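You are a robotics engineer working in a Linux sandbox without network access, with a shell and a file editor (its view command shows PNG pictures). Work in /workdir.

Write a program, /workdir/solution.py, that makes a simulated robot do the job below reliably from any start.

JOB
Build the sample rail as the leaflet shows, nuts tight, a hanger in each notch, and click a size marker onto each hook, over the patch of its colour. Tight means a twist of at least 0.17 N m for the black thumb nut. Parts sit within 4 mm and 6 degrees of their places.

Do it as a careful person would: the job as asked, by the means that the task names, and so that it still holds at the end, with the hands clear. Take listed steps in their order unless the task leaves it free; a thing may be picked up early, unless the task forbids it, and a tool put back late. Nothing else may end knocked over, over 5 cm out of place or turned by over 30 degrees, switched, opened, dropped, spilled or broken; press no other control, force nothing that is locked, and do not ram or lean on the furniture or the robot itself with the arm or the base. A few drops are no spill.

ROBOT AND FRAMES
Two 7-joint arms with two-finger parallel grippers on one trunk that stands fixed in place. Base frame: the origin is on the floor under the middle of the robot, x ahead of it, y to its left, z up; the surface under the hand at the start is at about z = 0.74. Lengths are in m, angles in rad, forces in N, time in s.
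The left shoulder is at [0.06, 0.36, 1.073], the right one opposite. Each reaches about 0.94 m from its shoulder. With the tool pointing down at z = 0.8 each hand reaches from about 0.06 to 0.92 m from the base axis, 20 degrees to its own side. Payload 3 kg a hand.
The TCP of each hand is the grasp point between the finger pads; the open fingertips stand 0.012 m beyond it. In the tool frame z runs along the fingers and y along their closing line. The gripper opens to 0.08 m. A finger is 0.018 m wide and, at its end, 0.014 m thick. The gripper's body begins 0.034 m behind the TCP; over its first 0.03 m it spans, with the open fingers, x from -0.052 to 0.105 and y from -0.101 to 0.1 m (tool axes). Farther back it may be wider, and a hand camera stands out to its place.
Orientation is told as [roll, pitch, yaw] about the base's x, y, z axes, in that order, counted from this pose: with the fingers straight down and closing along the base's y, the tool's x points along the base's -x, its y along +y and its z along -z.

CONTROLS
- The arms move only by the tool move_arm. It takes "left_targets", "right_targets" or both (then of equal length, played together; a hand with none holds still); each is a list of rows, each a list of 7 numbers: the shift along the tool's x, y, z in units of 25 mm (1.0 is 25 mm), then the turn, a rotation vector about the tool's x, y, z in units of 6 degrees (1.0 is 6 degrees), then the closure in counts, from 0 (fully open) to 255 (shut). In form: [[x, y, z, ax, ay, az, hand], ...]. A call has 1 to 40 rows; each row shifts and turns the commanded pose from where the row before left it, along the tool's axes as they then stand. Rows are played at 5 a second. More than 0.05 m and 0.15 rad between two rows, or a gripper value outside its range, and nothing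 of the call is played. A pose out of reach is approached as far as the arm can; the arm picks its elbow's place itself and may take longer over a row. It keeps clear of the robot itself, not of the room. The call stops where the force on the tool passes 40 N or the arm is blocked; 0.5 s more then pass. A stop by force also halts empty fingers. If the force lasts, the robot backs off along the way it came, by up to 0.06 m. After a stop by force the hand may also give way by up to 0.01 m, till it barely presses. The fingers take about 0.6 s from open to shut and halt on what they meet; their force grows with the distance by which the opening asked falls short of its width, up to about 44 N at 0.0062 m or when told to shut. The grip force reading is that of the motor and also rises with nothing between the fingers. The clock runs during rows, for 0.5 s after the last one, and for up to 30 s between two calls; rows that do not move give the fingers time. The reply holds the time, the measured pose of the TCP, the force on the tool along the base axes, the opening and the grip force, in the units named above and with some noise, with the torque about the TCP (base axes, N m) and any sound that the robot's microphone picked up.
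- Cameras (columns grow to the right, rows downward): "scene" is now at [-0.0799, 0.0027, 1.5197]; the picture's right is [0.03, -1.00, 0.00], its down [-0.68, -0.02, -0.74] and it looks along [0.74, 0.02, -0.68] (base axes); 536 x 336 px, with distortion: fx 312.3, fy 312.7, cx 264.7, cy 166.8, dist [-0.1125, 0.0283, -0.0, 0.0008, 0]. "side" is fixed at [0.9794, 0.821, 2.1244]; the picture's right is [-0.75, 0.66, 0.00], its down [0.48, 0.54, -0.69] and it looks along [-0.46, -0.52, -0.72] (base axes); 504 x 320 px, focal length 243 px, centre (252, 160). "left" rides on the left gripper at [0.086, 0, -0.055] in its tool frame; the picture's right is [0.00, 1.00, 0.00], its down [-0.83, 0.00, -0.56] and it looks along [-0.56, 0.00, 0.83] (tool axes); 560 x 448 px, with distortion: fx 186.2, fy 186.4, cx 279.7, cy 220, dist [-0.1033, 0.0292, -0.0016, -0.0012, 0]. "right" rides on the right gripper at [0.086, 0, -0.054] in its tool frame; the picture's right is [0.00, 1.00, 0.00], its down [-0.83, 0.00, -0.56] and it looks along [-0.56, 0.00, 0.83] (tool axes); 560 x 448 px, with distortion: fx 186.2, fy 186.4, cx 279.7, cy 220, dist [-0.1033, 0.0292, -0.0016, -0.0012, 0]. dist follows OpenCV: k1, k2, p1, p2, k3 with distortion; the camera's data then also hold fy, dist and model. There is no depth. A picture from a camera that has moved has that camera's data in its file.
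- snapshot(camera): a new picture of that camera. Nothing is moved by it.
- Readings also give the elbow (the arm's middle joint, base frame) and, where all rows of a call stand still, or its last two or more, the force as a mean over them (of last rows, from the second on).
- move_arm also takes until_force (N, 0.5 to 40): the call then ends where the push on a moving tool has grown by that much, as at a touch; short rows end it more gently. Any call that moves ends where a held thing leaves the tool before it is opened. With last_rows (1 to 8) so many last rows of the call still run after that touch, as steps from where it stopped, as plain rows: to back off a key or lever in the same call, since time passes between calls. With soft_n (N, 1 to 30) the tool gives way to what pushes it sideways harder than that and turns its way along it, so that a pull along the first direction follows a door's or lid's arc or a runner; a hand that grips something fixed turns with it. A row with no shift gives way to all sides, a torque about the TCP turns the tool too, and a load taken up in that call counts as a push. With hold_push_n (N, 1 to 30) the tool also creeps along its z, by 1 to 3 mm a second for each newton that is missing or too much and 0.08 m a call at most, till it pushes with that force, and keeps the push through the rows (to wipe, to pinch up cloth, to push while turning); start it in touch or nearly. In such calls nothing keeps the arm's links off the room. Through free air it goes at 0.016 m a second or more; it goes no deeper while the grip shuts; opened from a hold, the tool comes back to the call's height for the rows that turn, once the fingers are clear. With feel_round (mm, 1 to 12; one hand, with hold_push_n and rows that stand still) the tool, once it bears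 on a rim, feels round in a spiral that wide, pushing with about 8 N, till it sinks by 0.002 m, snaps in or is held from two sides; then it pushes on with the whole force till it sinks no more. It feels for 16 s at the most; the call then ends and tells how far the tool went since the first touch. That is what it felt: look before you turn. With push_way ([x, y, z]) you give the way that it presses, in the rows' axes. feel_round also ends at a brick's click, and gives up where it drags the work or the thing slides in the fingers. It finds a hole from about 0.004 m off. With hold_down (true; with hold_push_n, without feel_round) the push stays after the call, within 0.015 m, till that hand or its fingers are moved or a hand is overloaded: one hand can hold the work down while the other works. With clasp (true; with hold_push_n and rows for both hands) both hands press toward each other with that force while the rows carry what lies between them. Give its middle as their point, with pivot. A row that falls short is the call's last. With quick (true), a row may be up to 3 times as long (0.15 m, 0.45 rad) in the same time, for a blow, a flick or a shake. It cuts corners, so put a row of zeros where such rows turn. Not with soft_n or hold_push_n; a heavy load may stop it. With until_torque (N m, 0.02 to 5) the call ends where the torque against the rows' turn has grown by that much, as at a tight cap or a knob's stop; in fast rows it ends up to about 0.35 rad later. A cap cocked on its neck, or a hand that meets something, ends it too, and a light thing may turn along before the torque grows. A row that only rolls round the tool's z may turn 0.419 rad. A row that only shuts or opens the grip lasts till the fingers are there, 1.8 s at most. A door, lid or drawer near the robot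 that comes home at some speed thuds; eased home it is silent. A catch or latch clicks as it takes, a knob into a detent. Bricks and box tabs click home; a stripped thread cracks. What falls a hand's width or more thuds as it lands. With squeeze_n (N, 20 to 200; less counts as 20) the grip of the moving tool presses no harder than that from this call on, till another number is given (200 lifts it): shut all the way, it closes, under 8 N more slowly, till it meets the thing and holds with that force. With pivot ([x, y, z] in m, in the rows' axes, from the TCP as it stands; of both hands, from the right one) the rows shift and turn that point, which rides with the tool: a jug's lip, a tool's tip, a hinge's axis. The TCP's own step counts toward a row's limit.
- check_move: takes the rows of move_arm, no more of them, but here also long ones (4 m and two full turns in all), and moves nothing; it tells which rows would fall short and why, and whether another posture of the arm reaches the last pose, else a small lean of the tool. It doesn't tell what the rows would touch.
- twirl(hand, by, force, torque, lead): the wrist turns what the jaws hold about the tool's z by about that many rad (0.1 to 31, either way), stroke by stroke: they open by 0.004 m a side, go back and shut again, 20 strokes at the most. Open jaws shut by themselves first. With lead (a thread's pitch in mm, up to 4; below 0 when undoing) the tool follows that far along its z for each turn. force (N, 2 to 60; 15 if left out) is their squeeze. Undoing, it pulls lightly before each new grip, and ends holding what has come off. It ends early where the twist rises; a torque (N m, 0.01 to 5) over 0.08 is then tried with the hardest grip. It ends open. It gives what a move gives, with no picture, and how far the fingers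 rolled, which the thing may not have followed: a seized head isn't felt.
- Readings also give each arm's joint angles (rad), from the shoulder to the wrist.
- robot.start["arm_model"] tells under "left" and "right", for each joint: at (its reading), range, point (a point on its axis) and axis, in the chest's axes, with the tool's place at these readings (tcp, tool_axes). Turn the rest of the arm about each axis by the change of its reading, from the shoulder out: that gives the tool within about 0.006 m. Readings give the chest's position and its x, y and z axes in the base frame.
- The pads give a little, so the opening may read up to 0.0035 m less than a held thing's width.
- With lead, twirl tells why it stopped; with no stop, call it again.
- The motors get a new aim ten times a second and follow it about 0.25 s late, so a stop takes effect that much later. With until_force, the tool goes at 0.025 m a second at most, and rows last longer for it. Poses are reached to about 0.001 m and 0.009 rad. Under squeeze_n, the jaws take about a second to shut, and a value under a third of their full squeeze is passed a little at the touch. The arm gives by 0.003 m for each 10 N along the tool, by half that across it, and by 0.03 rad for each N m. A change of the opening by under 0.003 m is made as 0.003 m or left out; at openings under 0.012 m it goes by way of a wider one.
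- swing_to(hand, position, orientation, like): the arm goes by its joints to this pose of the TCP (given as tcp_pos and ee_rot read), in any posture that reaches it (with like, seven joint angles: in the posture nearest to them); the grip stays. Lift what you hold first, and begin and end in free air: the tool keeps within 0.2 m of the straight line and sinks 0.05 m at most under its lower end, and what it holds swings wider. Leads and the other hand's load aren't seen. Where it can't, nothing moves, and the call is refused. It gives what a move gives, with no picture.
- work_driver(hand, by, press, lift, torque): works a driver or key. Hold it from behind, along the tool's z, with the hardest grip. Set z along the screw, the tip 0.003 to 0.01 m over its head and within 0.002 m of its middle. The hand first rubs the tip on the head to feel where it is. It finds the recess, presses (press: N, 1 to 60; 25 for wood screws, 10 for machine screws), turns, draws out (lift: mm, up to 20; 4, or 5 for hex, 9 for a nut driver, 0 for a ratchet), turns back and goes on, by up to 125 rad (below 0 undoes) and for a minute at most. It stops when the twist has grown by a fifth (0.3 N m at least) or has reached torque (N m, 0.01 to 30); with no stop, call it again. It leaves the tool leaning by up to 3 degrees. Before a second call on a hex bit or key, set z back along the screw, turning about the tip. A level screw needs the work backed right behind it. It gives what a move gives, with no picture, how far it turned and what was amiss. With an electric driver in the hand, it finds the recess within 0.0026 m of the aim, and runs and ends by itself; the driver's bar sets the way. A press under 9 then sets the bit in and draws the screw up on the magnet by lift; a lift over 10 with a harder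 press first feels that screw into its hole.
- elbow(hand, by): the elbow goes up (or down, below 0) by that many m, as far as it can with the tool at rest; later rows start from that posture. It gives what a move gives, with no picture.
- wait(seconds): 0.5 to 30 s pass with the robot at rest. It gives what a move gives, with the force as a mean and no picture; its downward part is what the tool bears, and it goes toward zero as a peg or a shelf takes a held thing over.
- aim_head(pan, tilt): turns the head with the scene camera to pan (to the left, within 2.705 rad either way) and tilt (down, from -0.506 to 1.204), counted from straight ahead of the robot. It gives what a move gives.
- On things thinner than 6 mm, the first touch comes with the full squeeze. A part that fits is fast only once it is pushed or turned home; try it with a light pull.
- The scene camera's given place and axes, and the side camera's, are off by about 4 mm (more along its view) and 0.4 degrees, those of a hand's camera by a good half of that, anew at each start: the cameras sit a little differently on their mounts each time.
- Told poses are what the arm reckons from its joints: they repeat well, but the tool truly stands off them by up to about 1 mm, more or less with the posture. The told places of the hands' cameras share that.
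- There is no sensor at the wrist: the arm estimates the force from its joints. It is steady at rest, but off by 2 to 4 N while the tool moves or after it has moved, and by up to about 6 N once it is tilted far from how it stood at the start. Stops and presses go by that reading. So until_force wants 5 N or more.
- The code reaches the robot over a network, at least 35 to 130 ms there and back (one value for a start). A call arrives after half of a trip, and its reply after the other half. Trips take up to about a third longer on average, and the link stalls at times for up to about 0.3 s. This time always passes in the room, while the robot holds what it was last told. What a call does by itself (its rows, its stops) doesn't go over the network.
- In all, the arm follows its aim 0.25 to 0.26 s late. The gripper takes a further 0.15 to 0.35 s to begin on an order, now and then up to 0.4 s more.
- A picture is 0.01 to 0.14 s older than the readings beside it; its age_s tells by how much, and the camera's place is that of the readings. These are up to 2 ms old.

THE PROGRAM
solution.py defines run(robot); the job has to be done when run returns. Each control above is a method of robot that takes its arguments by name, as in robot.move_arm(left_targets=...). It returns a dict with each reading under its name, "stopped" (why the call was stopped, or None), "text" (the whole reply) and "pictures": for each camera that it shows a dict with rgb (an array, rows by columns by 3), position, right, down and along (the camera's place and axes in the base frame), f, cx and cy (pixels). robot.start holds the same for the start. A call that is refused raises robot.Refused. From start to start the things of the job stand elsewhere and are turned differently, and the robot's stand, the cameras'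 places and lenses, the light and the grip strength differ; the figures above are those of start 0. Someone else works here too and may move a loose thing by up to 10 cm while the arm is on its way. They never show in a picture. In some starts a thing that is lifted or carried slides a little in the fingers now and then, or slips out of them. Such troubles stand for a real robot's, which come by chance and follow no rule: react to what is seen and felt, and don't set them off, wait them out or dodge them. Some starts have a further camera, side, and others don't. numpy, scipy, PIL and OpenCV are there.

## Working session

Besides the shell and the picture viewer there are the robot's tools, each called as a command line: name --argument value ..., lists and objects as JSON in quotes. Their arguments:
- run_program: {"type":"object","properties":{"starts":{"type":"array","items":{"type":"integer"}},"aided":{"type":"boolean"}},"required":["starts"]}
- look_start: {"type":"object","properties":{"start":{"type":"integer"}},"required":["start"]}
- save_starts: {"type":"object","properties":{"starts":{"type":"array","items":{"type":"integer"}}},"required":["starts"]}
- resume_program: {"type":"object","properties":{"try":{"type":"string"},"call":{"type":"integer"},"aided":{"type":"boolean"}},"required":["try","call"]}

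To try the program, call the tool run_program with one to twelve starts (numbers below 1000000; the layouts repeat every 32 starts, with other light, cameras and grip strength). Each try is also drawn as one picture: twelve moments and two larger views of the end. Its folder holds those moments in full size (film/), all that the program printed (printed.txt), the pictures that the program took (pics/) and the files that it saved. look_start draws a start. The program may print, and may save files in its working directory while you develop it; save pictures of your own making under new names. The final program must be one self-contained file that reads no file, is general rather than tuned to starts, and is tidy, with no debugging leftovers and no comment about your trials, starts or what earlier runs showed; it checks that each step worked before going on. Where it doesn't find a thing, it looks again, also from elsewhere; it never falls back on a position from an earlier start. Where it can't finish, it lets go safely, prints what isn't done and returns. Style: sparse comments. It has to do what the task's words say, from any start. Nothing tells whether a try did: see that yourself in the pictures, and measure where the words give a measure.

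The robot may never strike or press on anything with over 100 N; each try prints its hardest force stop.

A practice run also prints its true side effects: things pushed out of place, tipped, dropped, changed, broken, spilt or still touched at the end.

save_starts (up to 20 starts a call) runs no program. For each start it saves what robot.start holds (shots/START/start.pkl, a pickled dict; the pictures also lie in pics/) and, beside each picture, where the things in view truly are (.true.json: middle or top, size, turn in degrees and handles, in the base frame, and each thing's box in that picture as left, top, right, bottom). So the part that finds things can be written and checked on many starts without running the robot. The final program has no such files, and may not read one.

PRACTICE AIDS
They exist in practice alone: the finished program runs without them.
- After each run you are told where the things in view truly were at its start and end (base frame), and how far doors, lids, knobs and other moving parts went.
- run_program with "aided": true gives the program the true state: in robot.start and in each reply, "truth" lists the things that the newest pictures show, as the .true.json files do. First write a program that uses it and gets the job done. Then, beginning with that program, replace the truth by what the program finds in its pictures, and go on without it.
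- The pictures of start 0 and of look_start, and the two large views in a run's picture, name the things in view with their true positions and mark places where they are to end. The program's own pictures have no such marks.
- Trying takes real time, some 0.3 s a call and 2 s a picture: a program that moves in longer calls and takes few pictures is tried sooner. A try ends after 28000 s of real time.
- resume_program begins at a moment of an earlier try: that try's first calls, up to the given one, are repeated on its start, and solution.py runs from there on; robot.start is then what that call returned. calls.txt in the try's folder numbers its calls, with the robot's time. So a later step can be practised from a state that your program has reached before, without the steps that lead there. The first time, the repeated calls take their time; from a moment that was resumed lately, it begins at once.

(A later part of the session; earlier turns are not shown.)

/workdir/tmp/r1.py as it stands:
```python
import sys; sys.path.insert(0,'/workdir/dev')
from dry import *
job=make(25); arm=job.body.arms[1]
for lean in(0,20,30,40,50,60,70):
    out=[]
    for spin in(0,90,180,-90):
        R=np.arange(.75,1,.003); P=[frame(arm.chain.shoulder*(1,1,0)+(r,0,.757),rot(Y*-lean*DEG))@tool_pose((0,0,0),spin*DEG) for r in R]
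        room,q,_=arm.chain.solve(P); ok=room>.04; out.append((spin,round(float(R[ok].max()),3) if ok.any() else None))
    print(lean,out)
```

```bash
cd /workdir; cat dev/helpers.py tests/all.py tests/r1.py tests/force.py
```

```text
import pickle,glob,time,traceback,os,warnings; warnings.simplefilter('ignore')
TRUTHS=open('truths.pkl','wb'); LOG=open('log.txt','w',buffering=1); J=[None]; CALLS=[0]; PICS=[0]; G=globals()
def log(*a): print(f'{J[0].body.readings["time"]:.0f}#{CALLS[0]}p{PICS[0]}',*a,file=LOG)
def fmt(T): return '%s %s'%(np.round(T[:3,3]*1e3,1).tolist(),np.round(Rotation.from_matrix(T[:3,:3]).as_euler('xyz',degrees=True),1).tolist())
def ftool(a,T):
    l,s=a.lean_and_spin(T); return f'{a.side[0]}{np.round(T[:3,3]*1e3).astype(int).tolist()} lean{np.round(l[:2]/DEG).astype(int).tolist()} spin{s/DEG:.0f}'
KEY=dict(rail='notched',hanger='small')
def cmp(t,pose=None):
    pose=t.pose if pose is None else pose; c=apply(pose,t.shape.middle)
    me=f'y{heading(pose[:3,0])/DEG:.1f} t{np.arccos(np.clip(pose[2,2],-1,1))/DEG:.1f}'
    T=[q for q in J[0].body.readings.get('truth',[]) if KEY.get(t.name,t.name) in q['name']]
    if not T: return f'{t.name} {np.round(c*1e3,1).tolist()} {me}'
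    q=min(T,key=lambda q:np.linalg.norm(c-q['centre']))
    return f"{t.name} {np.round(c*1e3).astype(int).tolist()} err{np.round((c-q['centre'])*1e3,1).tolist()} {me} /y{q['yaw']:.0f} t{q['tilt']}"
def wrapm(cls,name):
    def deco(f):
        old=getattr(cls,name); setattr(cls,name,lambda self,*a,**k:f(old,self,*a,**k))
    return deco
@wrapm(Body,'call')
def _(old,self,name,**k):
    r=old(self,name,**k); CALLS[0]+=1; PICS[0]+=name=='snapshot'
    if name=='snapshot' and 'truth' in r: pickle.dump((CALLS[0],PICS[0],k['camera'],r['truth']),TRUTHS); TRUTHS.flush()
    if name=='elbow': log('  elbow',k,r['stopped'])
    if name=='swing_to': log('  swing',k['hand'],r[k['hand']+'_joint angles'])
    odd=[l[:170] for l in r['text'].split('\n') if l.startswith(('heard','stopped')) or 'out of reach' in l]
    if name=='twirl': log('  twirl',r['fingers rolled'],r['strokes'],r['stopped'],odd,np.round(r[k['hand']+'_tcp_pos'],4))
    elif k.get('feel_round'): log(name,[l for l in r['text'].split('\n') if not l.startswith(('chest','head','left_j','right_j','left_e','right_e'))],r['stopped'])
    elif odd: log('  ',odd,[r[h+'_ft_force'] for h in('left','right') if h+'_targets' in k])
    return r
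CASES=open('cases.pkl','wb')
@wrapm(Arm,'look')
def _(old,self):
    v=old(self); v.tag=(PICS[0],self.side,self.gap); return v
def record(kind,S,views,**k):
    p=lambda t:t and (t.name,t.pose,t.built)
    pickle.dump(dict(k,kind=kind,time=J[0].body.readings['time'],pics=[v.tag for v in views],last=PICS[0],things=[p(t) for t in S.things],front=S.front,patches=S.patches,expected=p(S.expected),
        cams={a.side:(a.mount,a.lens) for a in J[0].body.arms}),CASES); CASES.flush()
DEPTH=[0]
for nm in('refit','refine'):
    @wrapm(Scene,nm)
    def _(old,self,t,v,*a,nm=nm):
        if not DEPTH[0] and t in self.things: record(nm,self,v,index=self.things.index(t),args=a)
        DEPTH[0]+=1
        try: s=old(self,t,v,*a)
        finally: DEPTH[0]-=1
        if not DEPTH[0]: log(' ',nm,len(v),f's{s:.2f}',f'c{t.certainty:.1f}'*(t.name in COLOURS)+str(NUTS)*(t.name=='nut' and nm=='refit' and not t.built),cmp(t))
        return s
@wrapm(Scene,'update')
def _(old,self,*a):
    record('survey',self,a[0]); DEPTH[0]+=1
    try: old(self,*a)
    finally: DEPTH[0]-=1
    log('survey',round(self.front,3),*[f'{t.name[:4]}{np.round(t.centre*1e3).astype(int).tolist()}' for t in self.things if not t.built and t.name!='clutter'])
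@wrapm(Worker,'check_hold')
def _(old,self,arm):
    h=arm.hold; v=old(self,arm); d=arm.hold@inv(h); m=arm.held.shape.middle
    log('  hold',np.round(GAIN,2),f'gap{arm.gap*1e3:.1f} d{np.round((apply(arm.hold,arm.grip.point)-apply(h,arm.grip.point))*1e3,1).tolist()}{np.round(rotvec(d)/DEG,1).tolist()}',cmp(arm.held,v.tool@arm.hold),'| before',cmp(arm.held,v.tool@h).split('err')[-1].split(' y')[0]); return v
@wrapm(Worker,'pick')
def _(old,self,t,*a,**k):
    t0=time.process_time(); arm,goal=old(self,t,*a,**k); g=arm.grip; log('  picked',g.axis.round(1),(g.point*1e3).round(),f'tilt{g.tilt/DEG:.0f}','->',ftool(arm,goal@inv(arm.hold)),f'cpu{time.process_time()-t0:.1f}'); return arm,goal
@wrapm(Worker,'hold_out')
def _(old,self,t,*a):
    t0=time.process_time(); log('  handover',t.name,fmt(t.pose)); h=old(self,t,*a); log('  held out',ftool(h,h.pose),fmt(t.pose),f'cpu{time.process_time()-t0:.1f}'); return h
@wrapm(Job,'straighten')
def _(old,self,n):
    r=old(self,n); log('  straighten',n,r,np.round(apply(inv(self.scene.the('foot').pose),self.done['nut',n].centre)*1e3,1)); return r
@wrapm(Job,'nudge')
def _(old,self,arm,p,y,o,g):
    log('  nudge',np.round(p*1e3,1),round(y/DEG),g); old(self,arm,p,y,o,g)
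@wrapm(Worker,'grasp')
def _(old,self,arm,*a):
    old(self,arm,*a); log('  grasp',f'gap{arm.gap*1e3:.1f}',arm.reading('gripper_force'),ftool(arm,arm.pose))
@wrapm(Worker,'insert')
def _(old,self,arm,goal,e):
    r=old(self,arm,goal,e); log('  insert',np.round((r-goal)[:2,3]*1e3,1),np.round((arm.pose@arm.hold-goal)[:3,3]*1e3,1),arm.reading('ft_force'),arm.reading('wrist_torque')); return r
@wrapm(Job,'press')
def _(old,self,arm,tool,f):
    old(self,arm,tool,f); log('  press',f,np.round((arm.pose-tool)[:3,3]*1e3,1),arm.reading('ft_force'),self.body.heard)
@wrapm(Floorplan,'plan')
def _(old,self,p):
    m,f=old(self,p); log(' plan',round(f,1),[(int(e),round(d*1e3),round(a/DEG)) for e,d,a in m]); return m,f
class Pk(pickle.Pickler):
    def persistent_id(s,o):
        if o is J[0].body.robot: return 'robot'
        if isinstance(o,(Shape,type)): return next((k for k,v in G.items() if v is o),None)
@wrapm(Job,'perform')
def _(old,self,step):
    if step==('review',) and any(v is None for v in self.done.values()):
        if all(self.done['nut',n] for n in SOCKETS): [self.straighten(n) for n in(1,2,1,2)]
        r=self.done['rail',]; arm=self.body.nearer_arm(r.centre); self.inspect(arm,r,back=.08)
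        [self.square_up(arm,n) for n in range(6) if self.done['marker',n]]
        self.done[step]=None; return
    if not WANT(step): self.done[step]=None; return
    self.body.call('wait',seconds=0.5); self.body.readings.pop('pictures',None)
    with open(f'state_{self.body.readings["time"]:.1f}.pkl','wb') as f: Pk(f).dump((self,CALLS[0]))
    log('==',*step,f'cpu{time.process_time():.0f}',[round(float(a.reading('joint angles')[2]),1) for a in self.body.arms])
    BEFORE(self,step); old(self,step)
def BEFORE(job,step): pass
def skip(step):
    job=J[0]; log('!! SKIP',*step); TROUBLES.append(f'SKIP {step}')
    if step[0] in('foot','post','rail'): raise Fatal()
    job.done[step]=None
    if step[0]=='nut': job.done['tight nut',step[1]]=None
    if step[0]=='hanger': job.done['marker',step[1]]=None
class Fatal(Exception): pass
FAILS=collections.Counter()
def print(*a,_p=print,**k):
    if not k and len(a)>2 and isinstance(a[-1],Trouble):
        log('!!',*a); TROUBLES.append(' '.join(map(str,a)).replace('the ','').replace('arm was stopped: stopped in ','')[:60]); lost(a)
    else: _p(*a,**k)
TROUBLES=[]
def lost(a):
    b=J[0].body; arm=next((x for x in b.arms if x.held),None)
    if arm and ('left the tool' in str(a[-1]) or arm.gap<1e-3):
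        b.call('wait',seconds=1.5); b.snapshot('scene'); n=KEY.get(arm.held.name,arm.held.name)
        log('  DROP',arm.held.name,'from',fmt(arm.held.pose),'at',fmt(arm.pose@arm.hold),'truth',[(np.round(np.array(q['centre'])*1e3).astype(int).tolist(),q['yaw'],q['tilt']) for q in b.readings.get('truth',[]) if n in q['name'] and (n!='small' or q['tilt']>12)])
    FAILS[a[:-2]]+=2 if 'to be seen' in str(a[-1]) or 'no grip' in str(a[-1]) else 1
    if FAILS[a[:-2]]>=GIVE_UP[0]: skip(a[:-2])
GIVE_UP=[5]
def judge(job):
    T={}
    def gather():
        for q in job.body.readings.get('truth',[]): T[q['name'],*np.round(np.array(q['centre'])/0.004).tolist()]=q
    job.body.snapshot('scene'); gather()
    for a in job.body.arms: a.look(); gather()
    T=list(T.values())
    if not T: return
    pickle.dump(T,open('end_truth.pkl','wb'))
    get=lambda n:[q for q in T if n in q['name']]
    r=(get('notched') or get('foot'))[0]; f=get('foot')[0]
    yaw=f['yaw']*DEG; back=inv(flat(*f['centre'][:2],0,yaw)); loc=lambda q:apply(back,q['centre'])*1e3
    bad=[]; worst=dict(pos=0,ang=0)
    def chk(name,cands,want,ang,zt=4):
        if not cands:
            if not any(t.name==name and t.built for t in job.scene.things): bad.append(name+' unseen')
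            return
        q=min(cands,key=lambda q:np.linalg.norm(loc(q)-want)); e=loc(q)-want
        a=abs(wrap(q['yaw']-f['yaw']-ang[0],ang[1])) if ang else 0; t=min(q['tilt'],180-q['tilt']) if 'nut' in name else q['tilt']
        log('  judge',name,e.round(1),round(a),t)
        if np.linalg.norm(e)>4 or abs(e[2])>zt or a>5 or t>5: bad.append(f'{name}{e.round(0).tolist()}a{a:.0f}t{t}')
        else: worst['pos']=max(worst['pos'],round(np.linalg.norm(e),1)); worst['ang']=max(worst['ang'],round(a),t)
    for x in(-148,148): chk('post',get('post'),(x,0,842),(0,90)); chk('nut',get('nut'),(x,0,929),None,0.9)
    chk('rail',get('notched'),(0,0,918),(0,180))
    for k,c in enumerate(COLOURS):
        chk(f'hanger{k}',get('small'),(NOTCHES[k]*1e3,0,872),(90,360)); chk(c,get(c),(NOTCHES[k]*1e3,0,940),(90,180))
    print('JUDGE',bad[:2] or 'OK',*worst.values(),len(TROUBLES))
def resumed(robot):
    for f in glob.glob(f'/workdir/runs/*/state_{robot.start["time"]:.1f}.pkl'):
        u=pickle.Unpickler(open(f,'rb')); u.persistent_load=lambda k:robot if k=='robot' else G[k]; job,n=u.load()
        if all(np.allclose(job.body.readings[k],robot.start[k],atol=6e-4) for k in('left_tcp_pos','right_tcp_pos')): CALLS[0]=n; patch(job); return job
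def patch(job):
    for a in job.body.arms: a.__dict__.setdefault('opening',.08*(1-a.__dict__.get('closure',0)/255))
    S=job.scene; S.__dict__.setdefault('expected',None)
    if S.things and not any(t.name=='pegs' for t in S.things): S.things.append(Thing('pegs',PEGS,S.the('rack').pose))
RESURVEY=[0]; FORCE={}; COUNT=[None]; RNG=[]
@wrapm(Worker,'take')
def _(old,self,arm,g,*a):
    if not RNG: RNG.append(np.random.default_rng(int(abs(self.scene.the('foot').home[1,3])*1e6)))
    kind='marker' if g.thing.shape is MARKER else g.thing.name; step=self.to_do()[0]; COUNT[0]=None
    old(self,arm,g,*a)
    if not FAILS[step] and RNG[0].random()<FORCE.get(kind,0): COUNT[0]=int(RNG[0].integers(1,24))
@wrapm(Arm,'play')
def _(old,self,poses,**k):
    if COUNT[0] is None or not self.held or k: return old(self,poses,**k)
    if COUNT[0]>=len(poses): COUNT[0]-=len(poses); return old(self,poses)
    n,COUNT[0]=COUNT[0],None; call=Body.call
    def dropping(b,name,**kw):
        for r in kw[self.side+'_targets'][n:]: r[6]=int(255*(1-(self.grip.width+.012)/.08))
        return call(b,name,**kw)
    Body.call=dropping
    try: old(self,(poses+poses[-1:]*3)[:n+4])
    finally: Body.call=call
    self.opening=0.0; old(self,[self.aim]*2); log('  forced'); return 'forced: left the tool'
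def WANT(step): return True
def run(robot):
    J[0]=job=resumed(robot) or Job(robot)
    try:
        if job.scene.things and not RESURVEY[0]: job.survey=lambda:job.__dict__.pop('survey')
        try: job.build()
        except Fatal: pass
        if job.to_do(): print('Not done:',job.to_do()[:1])
        job.recover(); log('end',f'cpu{time.process_time():.0f}'); judge(job)
    except Exception: log(traceback.format_exc()); print(traceback.format_exc()[-600:])
GIVE_UP[0]=11
RESURVEY[0]=1
def WANT(step): return step[0] in('rail',) or step==('nut',1)
FORCE.update(hanger=0.08,post=0.25,rail=0.35,nut=0.25,marker=0.1)
@wrapm(Job,'hook_on')
def _(old,self,arm,seat):
    n=self.to_do()[0][1]
    old(self,arm,seat@turn(Z,7*DEG*(n==1)))
```

```bash
cd /workdir; cat src/30_arms.py; grep -n "==\|!!\|DROP" runs/038_start429/log.txt | tail -22; grep -n "==\|!!\|DROP" runs/038_start430/log.txt | tail -50
```

```text
# ---------------------------------------------------------------- arms

STRETCHED, WRIST_ROLL, BENT_BACK = 0.5, 2.3, -0.35
OPEN = 80 * MM


class Chain:
    """An arm's joints, for telling which tool poses it reaches and where its links then lie."""

    def __init__(self, model, chest):
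        self.zero = np.array(model['at'])
        self.low, self.high = np.array(model['range']).T
        self.low[3:6], self.high[4] = (STRETCHED, -WRIST_ROLL, BENT_BACK), WRIST_ROLL
        self.points = apply(chest, model['point'])
        self.axes = unit(model['axis']) @ chest[:3, :3].T
        self.tool = chest @ frame(model['tcp'], np.array(model['tool_axes']).T)
        self.shoulder = self.points[0]

    def forward(self, angles):
        """Tool poses, joint points and joint axes for rows of joint angles."""
        poses = np.tile(np.eye(4), (len(angles), 1, 1))
        points, axes = np.zeros((2, len(angles), 7, 3))
        for k, (point, axis) in enumerate(zip(self.points, self.axes)):
            points[:, k], axes[:, k] = poses[:, :3, :3] @ point + poses[:, :3, 3], poses[:, :3, :3] @ axis
            joint = np.tile(np.eye(4), (len(angles), 1, 1))
            joint[:, :3, :3] = Rotation.from_rotvec(np.outer(angles[:, k] - self.zero[k], axis)).as_matrix()
            joint[:, :3, 3] = point - joint[:, :3, :3] @ point
            poses = poses @ joint
        return poses @ self.tool, points, axes

    def solve(self, goals):
        """For each goal: the least room (rad) left to a joint, the angles, the forearm's pose."""
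        goals = np.reshape(goals, (-1, 4, 4))
        angles = np.tile(np.r_[0, 0.5, 0, 1.5, 0, 1.1, 0], (len(goals), 1))
        angles[:, 0] = np.arctan2(*(goals[:, 1::-1, 3] - self.shoulder[1::-1]).T) * self.axes[0, 2]
        for k in range(24):
            poses, points, axes = self.forward(angles)
            twist = Rotation.from_matrix(goals[:, :3, :3] @ poses[:, :3, :3].transpose(0, 2, 1)).as_rotvec()
            if k == 0:
                angles[:, 6] += (twist * axes[:, 6]).sum(1)
                continue
            miss = np.c_[goals[:, :3, 3] - poses[:, :3, 3], 0.3 * twist]
            rates = np.concatenate([np.cross(axes, poses[:, None, :3, 3] - points), 0.3 * axes], 2)
            drift = -0.3 * (k < 16) * angles * [0, 0, 1, 0, 0.2, 0, 0]
            rest = miss - (drift[:, None] @ rates)[:, 0]
            pull = np.linalg.solve(rates.transpose(0, 2, 1) @ rates + 2e-4 * np.eye(6), rest[:, :, None])
            change = drift + (rates @ pull)[:, :, 0]
            angles += change / np.maximum(np.abs(change).max(1, keepdims=True) / 0.4, 1)
            angles[:, 3] = np.maximum(angles[:, 3], STRETCHED)
        middle = (self.low + self.high) / 2
        angles = middle + wrap(angles - middle)
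        room = np.minimum(angles - self.low, self.high - angles).min(1) - 50 * np.linalg.norm(miss, axis=1)
        return room, angles, self.forearms(angles)

    def forearms(self, angles):
        """Poses at the wrist, with y toward the side that it bulges to and z toward the elbow."""
        _, points, axes = self.forward(angles)
        inward = axes[:, 5] * -np.sign(self.shoulder[1] * self.axes[5, 1])
        back = axes[:, 4] * np.sign(self.axes[4] @ (self.points[3] - self.points[4]))
        return [frame(p, np.c_[np.cross(y, z), y, z]) for p, y, z in zip(points[:, 5], inward, back)]


class Arm:
    """One arm with its gripper and camera.

    `aim` is the pose that it was last told, `hold` the pose of the held thing in the tool's frame.
    """

    def __init__(self, body, side):
        self.body, self.side = body, side
        start = body.robot.start
        self.chain = Chain(start['arm_model'][side], frame(start['chest position'], np.array(start['chest axes']).T))
        self.aim, self.opening, self.grip, self.hold, self.held_gap = self.pose, OPEN, None, None, None
        picture = start['pictures'][side]
        self.lens = inv(self.pose) @ View(picture).told
        self.mount = camera_mount(picture, self.lens)

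    def reading(self, name):
        return np.array(self.body.readings[f'{self.side}_{name}'], float)

    @property
    def pose(self):
        return frame(self.reading('tcp_pos'), Rotation.from_euler('xyz', self.reading('ee_rot')).as_matrix() @ TOOL_DOWN)

    @property
    def gap(self):
        return float(self.reading('finger_gap'))

    @property
    def held(self):
        return self.grip and self.grip.thing

    @property
    def other(self):
        return next(arm for arm in self.body.arms if arm is not self)

    @property
    def outward(self):
        return np.sign(self.chain.shoulder[1])

    def pieces(self, pose):
        if self.held:
            return gripper(pose, self.grip.width) + [(self.held.shape, pose @ self.hold)]
        return gripper(pose, self.opening)

    def range_to(self, point):
        return np.linalg.norm((point - self.chain.shoulder)[:2])

    def look(self):
        view = View(self.body.snapshot(self.side), self.mount)
        view.tool = view.told @ inv(self.lens)
        view.blocks = gripper(view.tool, self.gap)[:-1]
        return view

    def lean_and_spin(self, pose):
        """A pose's tilt from upright and its turn about the tool, counted within the wrist's travel."""
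        lean = aligning(-Z, pose[:3, 2])
        middle = heading(pose[:3, 3] - self.chain.shoulder) - self.outward * 45 * DEG
        return rotvec(lean), middle + wrap(heading(lean.T @ -pose[:3, 0]) - middle)

    def way(self, start, goal, step, swing):
        (lean, spin), (end_lean, end_spin) = self.lean_and_spin(start), self.lean_and_spin(goal)
        angle = np.linalg.norm(end_lean - lean) + abs(end_spin - spin)
        count = max(1, int(np.ceil(max(distance(start, goal) / step, angle / swing))))
        return [frame(start[:3, 3] + t * (goal[:3, 3] - start[:3, 3]),
                      rot(lean + t * (end_lean - lean)) @ rot(Z * (spin + t * (end_spin - spin))) @ TOOL_DOWN)
                for t in np.arange(1, count + 1) / count]

    def play(self, poses, **options):
        """Sends the tool through these poses, one a row. Returns why it was stopped, if it was."""
        steps = [inv(a) @ b for a, b in zip([self.aim, *poses], poses)]
        closure = round(255 * (1 - self.opening / OPEN))
        rows = [[*map(float, s[:3, 3] / 0.025), *map(float, rotvec(s) / (6 * DEG)), closure] for s in steps]
        self.aim = poses[-1]
        for k in range(0, len(rows), 40):
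            reply = self.body.call('move_arm', **{f'{self.side}_targets': rows[k:k + 40]}, **options)
            if reply['stopped'] or 'out of reach' in reply['text']:
                self.aim = self.pose
                return reply['stopped'] or 'out of reach'
        return None

    def move(self, *goals, step=48 * MM, swing=0.145, rest=0, **options):
        poses = []
        for start, goal in zip([self.aim, *goals], goals):
            sinks = start[2, 3] - goal[2, 3] > 0.3 * distance(start, goal)
            poses += poses[-1:] + self.way(start, goal, min(step, 25 * MM) if sinks else step, swing)
        return self.play(poses + poses[-1:] * rest, **options)

    def settle(self, goal, within=0.4 * MM):
        """Takes out what is left between the tool and a goal in free air."""
        for _ in range(3):
            self.aim = self.pose
            if distance(self.aim, goal) < within and np.linalg.norm(rotvec(inv(self.aim) @ goal)) < 0.008:
                return
            self.move(goal, step=10 * MM)
        self.aim = self.pose

    def open(self, gap=OPEN, **options):
        self.opening = float(gap)
        return self.play([self.aim] * 2, **options)


class Body:
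    """The robot with its latest readings."""

    def __init__(self, robot):
        self.robot, self.readings = robot, dict(robot.start)
        self.arms = [Arm(self, 'left'), Arm(self, 'right')]
        self.heard = ''

    def call(self, name, **arguments):
        try:
            reply = getattr(self.robot, name)(**arguments)
        except self.robot.Refused as refusal:
            raise Trouble(f'{name} was refused: {refusal}') from refusal
        self.readings.update(reply)
        self.heard += ''.join(line for line in reply['text'].splitlines() if line.startswith('heard'))
        return reply

    def snapshot(self, camera):
        return self.call('snapshot', camera=camera)['pictures'][camera]

    def nearer_arm(self, point):
        return min(self.arms, key=lambda arm: arm.range_to(point))
206:1638#645p174 !! hanger 4 - no grip on the hanger will do
211:1678#663p179 == hanger 4 cpu299 [0.1, -0.3]
215:1693#671p183 !! hanger 4 - no grip on the hanger will do
217:1731#686p188 == hanger 4 cpu316 [0.2, -0.3]
226:1775#713p193 == hanger 5 cpu319 [0.4, -0.3]
230:1790#722p197 !! hanger 5 - no grip on the hanger will do
232:1828#737p202 == hanger 5 cpu337 [0.2, -0.2]
237:1846#747p206 !! hanger 5 - no grip on the hanger will do
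239:1884#762p211 == hanger 5 cpu354 [-0.0, -0.1]
243:1900#770p215 !! hanger 5 - no grip on the hanger will do
245:1939#785p220 == hanger 5 cpu371 [0.1, 0.0]
250:1957#795p224 !! hanger 5 - no grip on the hanger will do
252:1996#810p229 == hanger 5 cpu389 [-0.0, 0.1]
256:2012#818p233 !! hanger 5 - no grip on the hanger will do
258:2048#833p238 == hanger 5 cpu406 [0.0, 0.2]
262:2063#841p242 !! hanger 5 - no grip on the hanger will do
263:2063#841p242 !! SKIP hanger 5
266:2103#857p247 == marker 0 cpu424 [0.2, -0.5]
282:2168#897p254 == marker 1 cpu430 [0.2, -0.4]
302:2261#954p266 == marker 2 cpu444 [0.2, -0.4]
316:2315#987p273 == marker 3 cpu450 [0.1, -0.4]
337:2425#1056p285 == marker 4 cpu462 [0.1, -0.1]
59:319#169p36 == nut 1 cpu62 [-0.0, 0.2]
68:359#195p43 == tight nut 1 cpu68 [-0.0, 0.0]
74:540#212p46 == nut 2 cpu69 [-0.0, -0.1]
84:591#242p53 == tight nut 2 cpu75 [0.2, 0.2]
91:838#260p56 == hanger 0 cpu77 [0.4, -0.3]
100:890#289p61 == hanger 1 cpu80 [0.8, -0.2]
111:946#318p66 == hanger 2 cpu83 [-0.4, -0.2]
122:1002#349p71 == hanger 3 cpu86 [-0.4, -0.2]
133:1059#380p76 == hanger 4 cpu90 [-0.4, -0.2]
142:1096#397p79 !! hanger 4 - the left arm was stopped: stopped in row 28 (left hand): the held thing left the tool; the commanded pose is now the measured one
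143:1098#399p80   DROP hanger from [748.6, 332.5, 863.7] [0.0, 0.0, -11.2] at [743.0, 49.1, 978.6] [2.7, 28.9, -177.1] truth []
145:1139#416p85 == hanger 4 cpu105 [-0.2, -0.1]
149:1162#425p89 !! hanger 4 - no grip on the hanger will do
151:1200#440p94 == hanger 4 cpu123 [-0.1, -0.2]
156:1222#450p98 !! hanger 4 - no grip on the hanger will do
158:1262#465p103 == hanger 4 cpu141 [0.0, -0.1]
166:1312#492p108 == hanger 5 cpu145 [0.1, -0.3]
171:1342#504p112 !! hanger 5 - no grip on the hanger will do
173:1381#519p117 == hanger 5 cpu162 [-0.2, -0.1]
177:1404#528p121 !! hanger 5 - no grip on the hanger will do
179:1442#543p126 == hanger 5 cpu180 [-0.2, -0.2]
184:1466#553p130 !! hanger 5 - no grip on the hanger will do
186:1504#568p135 == hanger 5 cpu198 [-0.0, -0.1]
190:1526#577p139 !! hanger 5 - no grip on the hanger will do
192:1564#592p144 == hanger 5 cpu215 [0.1, -0.2]
197:1587#602p148 !! hanger 5 - no grip on the hanger will do
199:1627#617p153 == hanger 5 cpu233 [0.2, -0.1]
203:1650#626p157 !! hanger 5 - no grip on the hanger will do
204:1650#626p157 !! SKIP hanger 5
209:1690#644p162 == marker 0 cpu251 [-0.4, -0.2]
253:1845#736p179 == marker 1 cpu285 [-0.4, -0.1]
285:1966#812p191 == marker 2 cpu299 [-0.4, -0.2]
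324:2095#888p206 !! marker 2 - the right arm was stopped: stopped in row 16 (right hand): the held thing left the tool; the commanded pose is now the measured one
325:2097#890p207   DROP red from [810.5, -464.8, 758.0] [0.0, -0.0, -157.5] at [670.2, -74.2, 992.2] [0.3, 0.1, 179.6] truth []
330:2135#910p212 == marker 2 cpu337 [-0.4, -0.2]
337:2148#919p215 !! marker 2 - no grip on the red will do
343:2195#938p220 == marker 3 cpu362 [-0.4, -0.1]
374:2304#1010p231 == marker 4 cpu373 [-0.4, -0.1]
395:2378#1054p239 !! marker 4 - the right arm was stopped: stopped in row 13 (right hand): the held thing left the tool; the commanded pose is now the measured one
396:2381#1056p240   DROP blue from [808.7, -452.2, 756.0] [-90.0, -0.0, -12.8] at [815.4, -449.7, 791.4] [-19.8, -0.2, -42.9] truth []
402:2420#1077p245 == marker 4 cpu396 [-0.4, -0.2]
421:2478#1113p252 == marker 2 cpu401 [-0.4, -0.1]
428:2492#1122p255 !! marker 2 - no grip on the red will do
434:2537#1141p260 == marker 2 cpu424 [-0.4, -0.1]
441:2553#1150p263 !! marker 2 - no grip on the red will do
446:2598#1168p268 == marker 2 cpu447 [-0.4, -0.2]
453:2614#1177p271 !! marker 2 - no grip on the red will do
459:2659#1196p276 == marker 2 cpu470 [-0.4, -0.1]
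466:2673#1205p279 !! marker 2 - no grip on the red will do
467:2673#1205p279 !! SKIP marker 2
```

```bash
cd /workdir; cat src/40_scene.py
```

```text
# ---------------------------------------------------------------- the scene

LYING = {POST: [turn(Y, angle * DEG) for angle in (90, -90)], RAIL: [turn(X, angle * DEG) for angle in (0, 90, 180, 270)]}
FIT_NEEDED = 0.42
PARTS = dict(post=2, rail=1, nut=2, hanger=6, **dict.fromkeys(COLOURS, 1))


class Thing:
    def __init__(self, name, shape, pose, built=False):
        self.name, self.shape, self.pose, self.built = name, shape, pose, built
        self.certainty, self.home = 1.0, pose

    @property
    def centre(self):
        return apply(self.pose, self.shape.middle)

    @property
    def stands(self):
        return self.pose[2, 2] > 0.95 and self.centre[2] < TABLE + 0.08

    @property
    def toppled(self):
        """Its pose when turned about its middle to rest on the nearest side."""
        pose = self.pose @ turn(Z, heading(self.pose[2]) * (self.shape is NUT))
        up = max([*pose[:3, :3].T, *-pose[:3, :3].T], key=lambda axis: axis[2])
        return turned_about(self.centre, aligning(up, Z), self.pose)

    @property
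    def tops(self):
        """Places on its upper side."""
        length = np.diag(self.shape.half)[self.shape.half.argmax()]
        core = HANGER_CORE[::2] if self.shape is HANGER else self.shape.solids[0].mean(0) + np.outer((-0.4, 0, 0.4), length)
        columns = apply(self.pose, core)[:, None] + np.outer(range(40), Z * MM / 2)
        return columns[range(len(core)), (self.shape.gap(apply(inv(self.pose), columns)) > 0).argmax(1)]

    def away(self, points):
        """How far points lie outside the rectangle that the thing covers."""
        return (np.abs(apply(inv(self.pose), points) - self.shape.middle) - self.shape.half)[..., :2].max(-1)


def bounds(pieces):
    corners = [apply(pose, shape.corners) for shape, pose in pieces]
    return np.reshape([(c.min(0), c.max(0)) for c in corners], (-1, 2, 3))


def clearance(pieces, others, enough=25 * MM):
    """How far these (shape, pose) pieces keep from the others and from the table."""
    own, theirs = bounds(pieces), bounds(others)
    least = min(enough, own[:, 0, 2].min() - TABLE)
    apart = np.maximum(own[:, None, 0] - theirs[:, 1], theirs[:, 0] - own[:, None, 1]).max(2)
    for i, j in np.argwhere(apart < least):
        (shape, pose), (other, place) = pieces[i], others[j]
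        between = inv(place) @ pose
        least = min(other.least_gap(apply(between, shape.points), least),
                    shape.least_gap(apply(inv(between), other.points), least))
    return least


class Scene:
    """What is known to be on the table. `expected` is the part that is being built, as it is to sit."""

    def __init__(self):
        self.things, self.front, self.patches, self.expected = [], None, None, None
        self.grid = Grid((0.45, -0.72), (1.1, 0.72), 3 * MM)

    def loose(self, name):
        return [t for t in self.things if t.name == name and not t.built]

    def lacks(self, name):
        return PARTS[name] - sum(t.name == name for t in self.things)

    def the(self, name):
        for thing in self.things:
            if thing.name == name:
                return thing
        raise Trouble(f'the {name} is not to be seen')

    @property
    def surface(self):
        """The cells between the table's front edge and the things at its back."""
        cells = self.grid.at(TABLE)
        behind = (cells[..., 0] > self.the('leaflet').pose[0, 3] - 20 * MM) & (cells[..., 1] > self.the('leaflet').pose[1, 3] - 0.22)
        return (cells[..., 0] > self.front + 8 * MM) & ~behind

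    @property
    def slots(self):
        return [self.the('rack').pose @ shift(0, k * HANGER_PITCH, BOARD_TOP + HANGER_DROP) for k in np.arange(6) - 2.5]

    def others(self, *skip):
        return [(t.shape, t.pose) for t in self.things if t not in skip]

    def support(self, points):
        """The height above the table of what lies under each point."""
        return np.max([level * (self.the(name).away(points) < 0)
                       for name, level in (('board', BOARD_TOP), ('rack', BOARD_TOP), ('foot', PLATE_TOP))], axis=0)

    def elbow_room(self, point):
        """How far a place lies from everything tall."""
        tall = np.concatenate([apply(t.pose, t.shape.points[::9]) for t in self.things])
        return np.linalg.norm((tall[tall[:, 2] > TABLE + 0.06] - point)[:, :2], axis=1).min()

    def ground(self, point):
        return np.r_[point[:2], TABLE + self.support(point)]

    def laid(self, shape, pose):
        """A level bar's pose once it has come to rest on what lies under it."""
        centre, along, points = apply(pose, shape.solids[0].mean(0)), pose[:3, shape.half.argmax()], apply(pose, shape.points[::2])
        levels, slopes = np.arange(2, 41, 2) * MM, np.linspace(-0.4, 0.4, 161)
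        columns = points[:, None] * (1, 1, 0) + Z * (TABLE + levels[:, None] - 1 * MM)
        filled = [t.shape.gap(apply(inv(t.pose), columns)) < 0 for t in map(self.the, ('board', 'rack', 'pegs', 'foot'))]
        ground = TABLE + (levels * np.any(filled, axis=0)).max(1)
        lifts = (ground - points[:, 2] - np.outer(slopes, (points - centre) @ along)).max(1)
        best = np.argmin(lifts + 3 * MM * np.abs(slopes))
        return shift(z=lifts[best]) @ turned_about(centre, rot(np.cross(along, Z) * slopes[best]), pose)

    def note(self, name, shape, pose, score, needed=FIT_NEEDED):
        """Adds a thing if its fit is good and its place is not taken."""
        if score <= needed or clearance([(shape, shift(z=6 * MM) @ pose)], self.others()) < -4.5 * MM \
                or any(t.shape is shape and distance(t.pose, pose) < 10 * MM for t in self.things):
            return False
        self.things.append(Thing(name, shape, pose))
        return True

    def update(self, views, overview):
        """Finds all things anew but those that are built, which stay with the foot."""
        known = {t.name: t.pose for t in self.things}
        lay = {name: self.loose(name) for name in PARTS}
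        built, self.things = [t for t in self.things if t.built], []
        self.find_fixtures(views, overview, known)
        moved = self.the('foot').pose @ inv(known.get('foot', np.eye(4)))
        for thing in built:
            thing.pose = moved @ thing.pose
        self.things += built
        if self.expected:
            self.find_at_seat(self.expected, moved @ self.expected.pose, views)
        self.find_hangers(views)
        for name, shape in (('post', POST), ('rail', RAIL)):
            for _ in range(self.lacks(name)):
                self.find_bar(name, shape, views, lay[name])
        for colour in filter(self.lacks, COLOURS):
            self.find_marker(colour, views, lay[colour])
        if self.lacks('nut'):
            self.find_nuts(views, lay['nut'])

    def find_at_seat(self, part, seat, views):
        """The part that was being built may be in its seat, or the rail stuck on the tip of a stud."""
        starts = [seat] + [seat @ shift(z=STUD_LENGTH / 2) @ turn(Y, tilt * DEG) for tilt in (-5, 5) if part.shape is RAIL]
        pose, score = best_fit(part.shape, starts, views, 2, 1, self.others())
        if score > 0.5:
            self.things.append(Thing(part.name, part.shape, pose))

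    def find_fixtures(self, views, overview, known):
        on_table, grid = shift(z=TABLE), self.grid

        def find(name, shape, starts, shifts=(4, 4, 0), turns=(0, 0, 1.5), seen=views):
            pose, score = best_fit(shape, starts + ([known[name]] if name in known else []), seen, shifts, turns)
            if name in known:
                moved = np.abs(apply(pose, shape.corners) - apply(known[name], shape.corners)).max()
                if score < 0.3 or not 5 * MM < moved < 0.2:
                    pose, score = known[name], 1.0
            self.note(name, shape, pose, score, 0.3)

        find('foot', FOOT, search_edges(FOOT, on_table, views, grid, range(0, 360, 2), 3))
        foot = self.the('foot').pose
        behind = Grid((foot[0, 3] + 0.06, -0.5), (1.3, 0.5), grid.cell)
        find('leaflet', LEAFLET, search_edges(LEAFLET, on_table @ turn(Y, 29 * DEG), [overview, *views], behind,
                                              range(-20, 21, 2), 6, level=TABLE), (4, 25, 0), (0, 1, 1.5), [overview, *views])
        self.things.append(Thing('clutter', CLUTTER, frame(self.the('leaflet').pose[:3, 3])))
        find('board', BOARD, search_edges(BOARD, on_table, views, grid, range(-44, 45, 2), 3, self.others()))
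        wood = grid.merge(views, TABLE + BOARD_TOP, tint_field('wood'))
        wood *= self.the('board').away(grid.at(TABLE)) > 10 * MM
        find('rack', RACK, [on_table @ pose for pose in search_patch(ndimage.grey_closing(wood, 10), grid, RACK.half[:2],
                                                                   20 * MM, range(-44, 45, 2), 3)], (5, 5, 0), (0, 0, 2))
        self.things.append(Thing('pegs', PEGS, self.the('rack').pose))
        if self.front is None:
            self.find_front(views)
        if self.patches is None:
            places = apply(foot, PATCHES)
            votes = [[sum(v.read(v.mask(c), v.pixels(p[None, None]))[0, 0] for v in views) for c in COLOURS] for p in places]
            self.patches = [COLOURS[k] for k in linear_sum_assignment(votes, maximize=True)[1]]

    def find_front(self, views):
        """The table's front edge. It lies before whatever stands on the table."""
        self.front = min(apply(t.pose, t.shape.corners)[:, 0].min() for t in self.things if t.name != 'foot')
        grid = Grid((self.front - 0.2, -0.72), (self.front - 6 * MM, 0.72), self.grid.cell)
        edge, score = best_fit(EDGE, search_edges(EDGE, shift(z=TABLE), views, grid, [0], 3), views, (3, 0, 0), (0, 0, 0.5))
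        if score > FIT_NEEDED:
            self.front = apply(edge, EDGE.points)[:, 0].max()

    def find_hangers(self, views):
        found = sorted((fit_hanger(slot, views) for slot in self.slots), key=score_of, reverse=True)[:self.lacks('hanger')]
        for pose, score in found:
            if score < 0.45:
                pose, score = max((pose, score), self.fallen_hanger(views), key=score_of)
            if score > 0.33:
                self.things.append(Thing('hanger', HANGER, pose))

    def fallen_hanger(self, views):
        known = [(t.shape, t.pose) for t in self.things if t.shape in (HANGER, RAIL, POST, LEAFLET)]
        images = [(view.white_bars() - 0.4) * ~view.covered(known) for view in views]
        grid = Grid((self.front - 0.08, -0.6), (self.the('leaflet').pose[0, 3], 0.72), 4 * MM)
        starts = [pose @ turn(Z, flip) for pose in search_space(HANGER_CORE, views, images, grid, 3) for flip in (0, np.pi)]
        pose, score = best_fit(HANGER, starts, views, 3, 2, self.others())
        return pose, score * (score > FIT_NEEDED)

    def fit_bar(self, shape, pose, views, others):
        """A post or the rail near a pose, whichever way it lies there."""
        middle = shape.solids[0].mean(0)
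        place = flat(*apply(pose, middle), heading(pose[:3, shape.half.argmax()]))
        found = [match_bar(shape, self.laid(shape, place @ attitude @ frame(-middle)), views, others) for attitude in LYING[shape]]
        leaning = [match_bar(shape, start, views, others, 4, 3) for start in (pose, max(found, key=score_of)[0])]
        return max(found + [(pose, score - 0.06) for pose, score in leaning], key=score_of)

    def find_bar(self, name, shape, views, last_seen):
        def guesses():
            yield from (thing.pose for thing in last_seen)
            for level, zone, count in ((RIB_TOP, board < 5 * MM, 3), (0, inner & (np.minimum(board, foot) > 10 * MM), 3),
                                       (BOARD_TOP, inner, 10), (0, inner, 10)):
                for attitude in LYING[shape][:2]:
                    yield from search_edges(shape, resting(shape, attitude, level), views, self.grid, range(0, 180, 2), count,
                                            self.others(), within=zone)

        board, foot, rack = (self.the(fixture).away(self.grid.at(TABLE)) for fixture in ('board', 'foot', 'rack'))
        inner, found, tried = ndimage.binary_erosion(self.surface, iterations=5) & (rack > 0), [], []
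        for guess in guesses():
            centre = apply(guess, shape.middle)
            if all(np.linalg.norm(centre - other) > 6 * MM for other in tried):
                tried.append(centre)
                found.append(self.fit_bar(shape, guess, views, self.others()))
                if self.note(name, shape, *found[-1], 0.54):
                    return
        any(self.note(name, shape, *f) for f in sorted(found, key=score_of, reverse=True))

    def blots(self, views, measure, count, within=1):
        """The places on the table or on what lies flat on it where a measure is high over a small spot."""
        field = self.grid.merge(views, TABLE + self.support(self.grid.at(TABLE)) + 9 * MM, measure, self.others())
        field -= ndimage.grey_opening(field, 15)
        places = [spot[:3, 3] for spot in search_patch(field * self.surface * within, self.grid, (9 * MM, 9 * MM), 15 * MM, [0], count)]
        return [self.ground(place) + 8 * MM * Z for place in places]

    def find_marker(self, colour, views, last_seen):
        patch = apply(self.the('foot').pose, PATCHES[self.patches.index(colour)])
        places = self.blots(views, tint_field(colour), 3, np.linalg.norm(self.grid.xy - patch[:2], axis=2) > 0.02)
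        for place in [thing.centre for thing in last_seen] + places + [patch + 8 * MM * Z]:
            pose, score, _ = fit_marker(colour, self.ground(place), nearest(views, place, self.others()), self.others())
            if self.note(colour, MARKER, pose, score, 0.55 if np.linalg.norm(place - patch) < 20 * MM else 0.25):
                return

    def find_nuts(self, views, last_seen):
        """Nuts show as dark blots, but on and next to the dark foot only by their rims."""
        places = [thing.centre for thing in last_seen] + self.blots(views, dark_field, 6)
        foot = self.the('foot').away(self.grid.at(TABLE))
        for level, zone in ((PLATE_TOP, foot < 0), (0, (foot > 0) & (foot < 0.05))):
            places += [pose[:3, 3] for pose in search_edges(NUT, resting(NUT, np.eye(4), level), views, self.grid, [0], 6,
                                                           self.others(), TABLE + level + 10 * MM, zone)]
        found = [fit_nut(place, nearest(views, place, self.others()), self.others()) for place in places]
        for pose, score in sorted(found, key=score_of, reverse=True):
            if self.lacks('nut'):
                self.note('nut', NUT, pose, score)

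    def refit(self, thing, views):
        """Measures a thing anew near its known pose. Returns how well it matches."""
        others = self.others(thing)
        if thing.name in COLOURS and not thing.built:
            pose, score, thing.certainty = fit_marker(thing.name, self.ground(thing.centre), views, others)
        elif thing.name == 'nut' and not thing.built:
            pose, score = fit_nut(thing.centre, views, others)
        elif thing.shape in LYING and not thing.built:
            pose, score = self.fit_bar(thing.shape, thing.pose, views, others)
        elif thing.name == 'hanger' and not (thing.built or thing.stands):
            pose, score = best_fit(HANGER, [thing.pose, thing.pose @ turn(Z, np.pi)], views, 3, 2, others)
        else:
            return self.refine(thing, views, 2)
        if score > 0.3:
            thing.pose = pose
            return self.refine(thing, views)
        return score

    def refine(self, thing, views, slack=1.0):
        """Corrects a thing's pose within the freedom that its seat leaves it. Returns how well it matches."""
        start, axes, shifts, turns = thing.pose, None, (1.5, 1.5, 1), (1, 1, 1)
        if thing.name == 'foot':
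            shifts, turns = (2, 2, 0), (0, 0, 1)
        elif thing.name == 'hanger' and thing.built:
            axes, shifts, turns = start, (1, 1, 0), (0.4, 0.4, 3)
        elif thing.name == 'hanger' and thing.stands:
            axes, shifts, turns = start @ shift(z=-HANGER_DROP), (1.5, 0.7, 0.2), (2.5, 0, 0.5)
        elif thing.name == 'post' and thing.built:
            axes, shifts, turns = start, (0.7, 0.7, 0.5), (0.5, 0.5, 1.5)
        elif thing.name == 'rail' and thing.built:
            axes, shifts, turns = start, (1, 1, 0.5), (0, 0, 0.3)
        elif thing.shape in (NUT, MARKER):
            turns = (3, 3, 3 * (thing.shape is MARKER))
        level = None if thing.built or thing.shape is HANGER else self.levelled(thing)
        if level is not None:
            start, shifts, turns = level, (*shifts[:2], 0), (0, 0, turns[2])
        pose, score = fit(thing.shape, start, views, np.multiply(shifts, slack), np.multiply(turns, slack), axes,
                          self.others(thing), 60, 0)
        if score > 0.3:
            thing.pose = shift(z=max(TABLE - bounds([(thing.shape, pose)])[0, 0, 2], 0)) @ pose
        return score

    def upright_place(self, thing):
        """Where a thing that lay wrongly can be put down the right way up."""
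        if thing.shape is HANGER:
            return max(self.slots, key=lambda slot: clearance([(HANGER, shift(z=0.03) @ slot)], self.others(thing), 0.04))
        level = bounds([(thing.shape, thing.home)])[0, 0, 2] - TABLE
        return flat(*apply(thing.home, thing.shape.middle)[:2], 0, heading(thing.home[:3, 0])) @ resting(thing.shape, np.eye(4), level)

    def levelled(self, thing):
        """The pose in which a thing lies flat on its support, if it nearly does."""
        pose, radius = thing.toppled, thing.shape.radius
        under = bounds([(thing.shape, pose)])[0, 0, 2] - TABLE
        level = self.support(thing.centre) * (thing.name != 'foot')
        if thing.shape in (POST, RAIL) and level and under > (level + RIB_TOP) / 2:
            level = RIB_TOP
        if np.linalg.norm(rotvec(inv(pose) @ thing.pose)) * radius < 2.2 * MM + 0.02 * radius and -6 * MM < under - level < 3 * MM:
            return shift(z=level - under) @ pose
        return None
```

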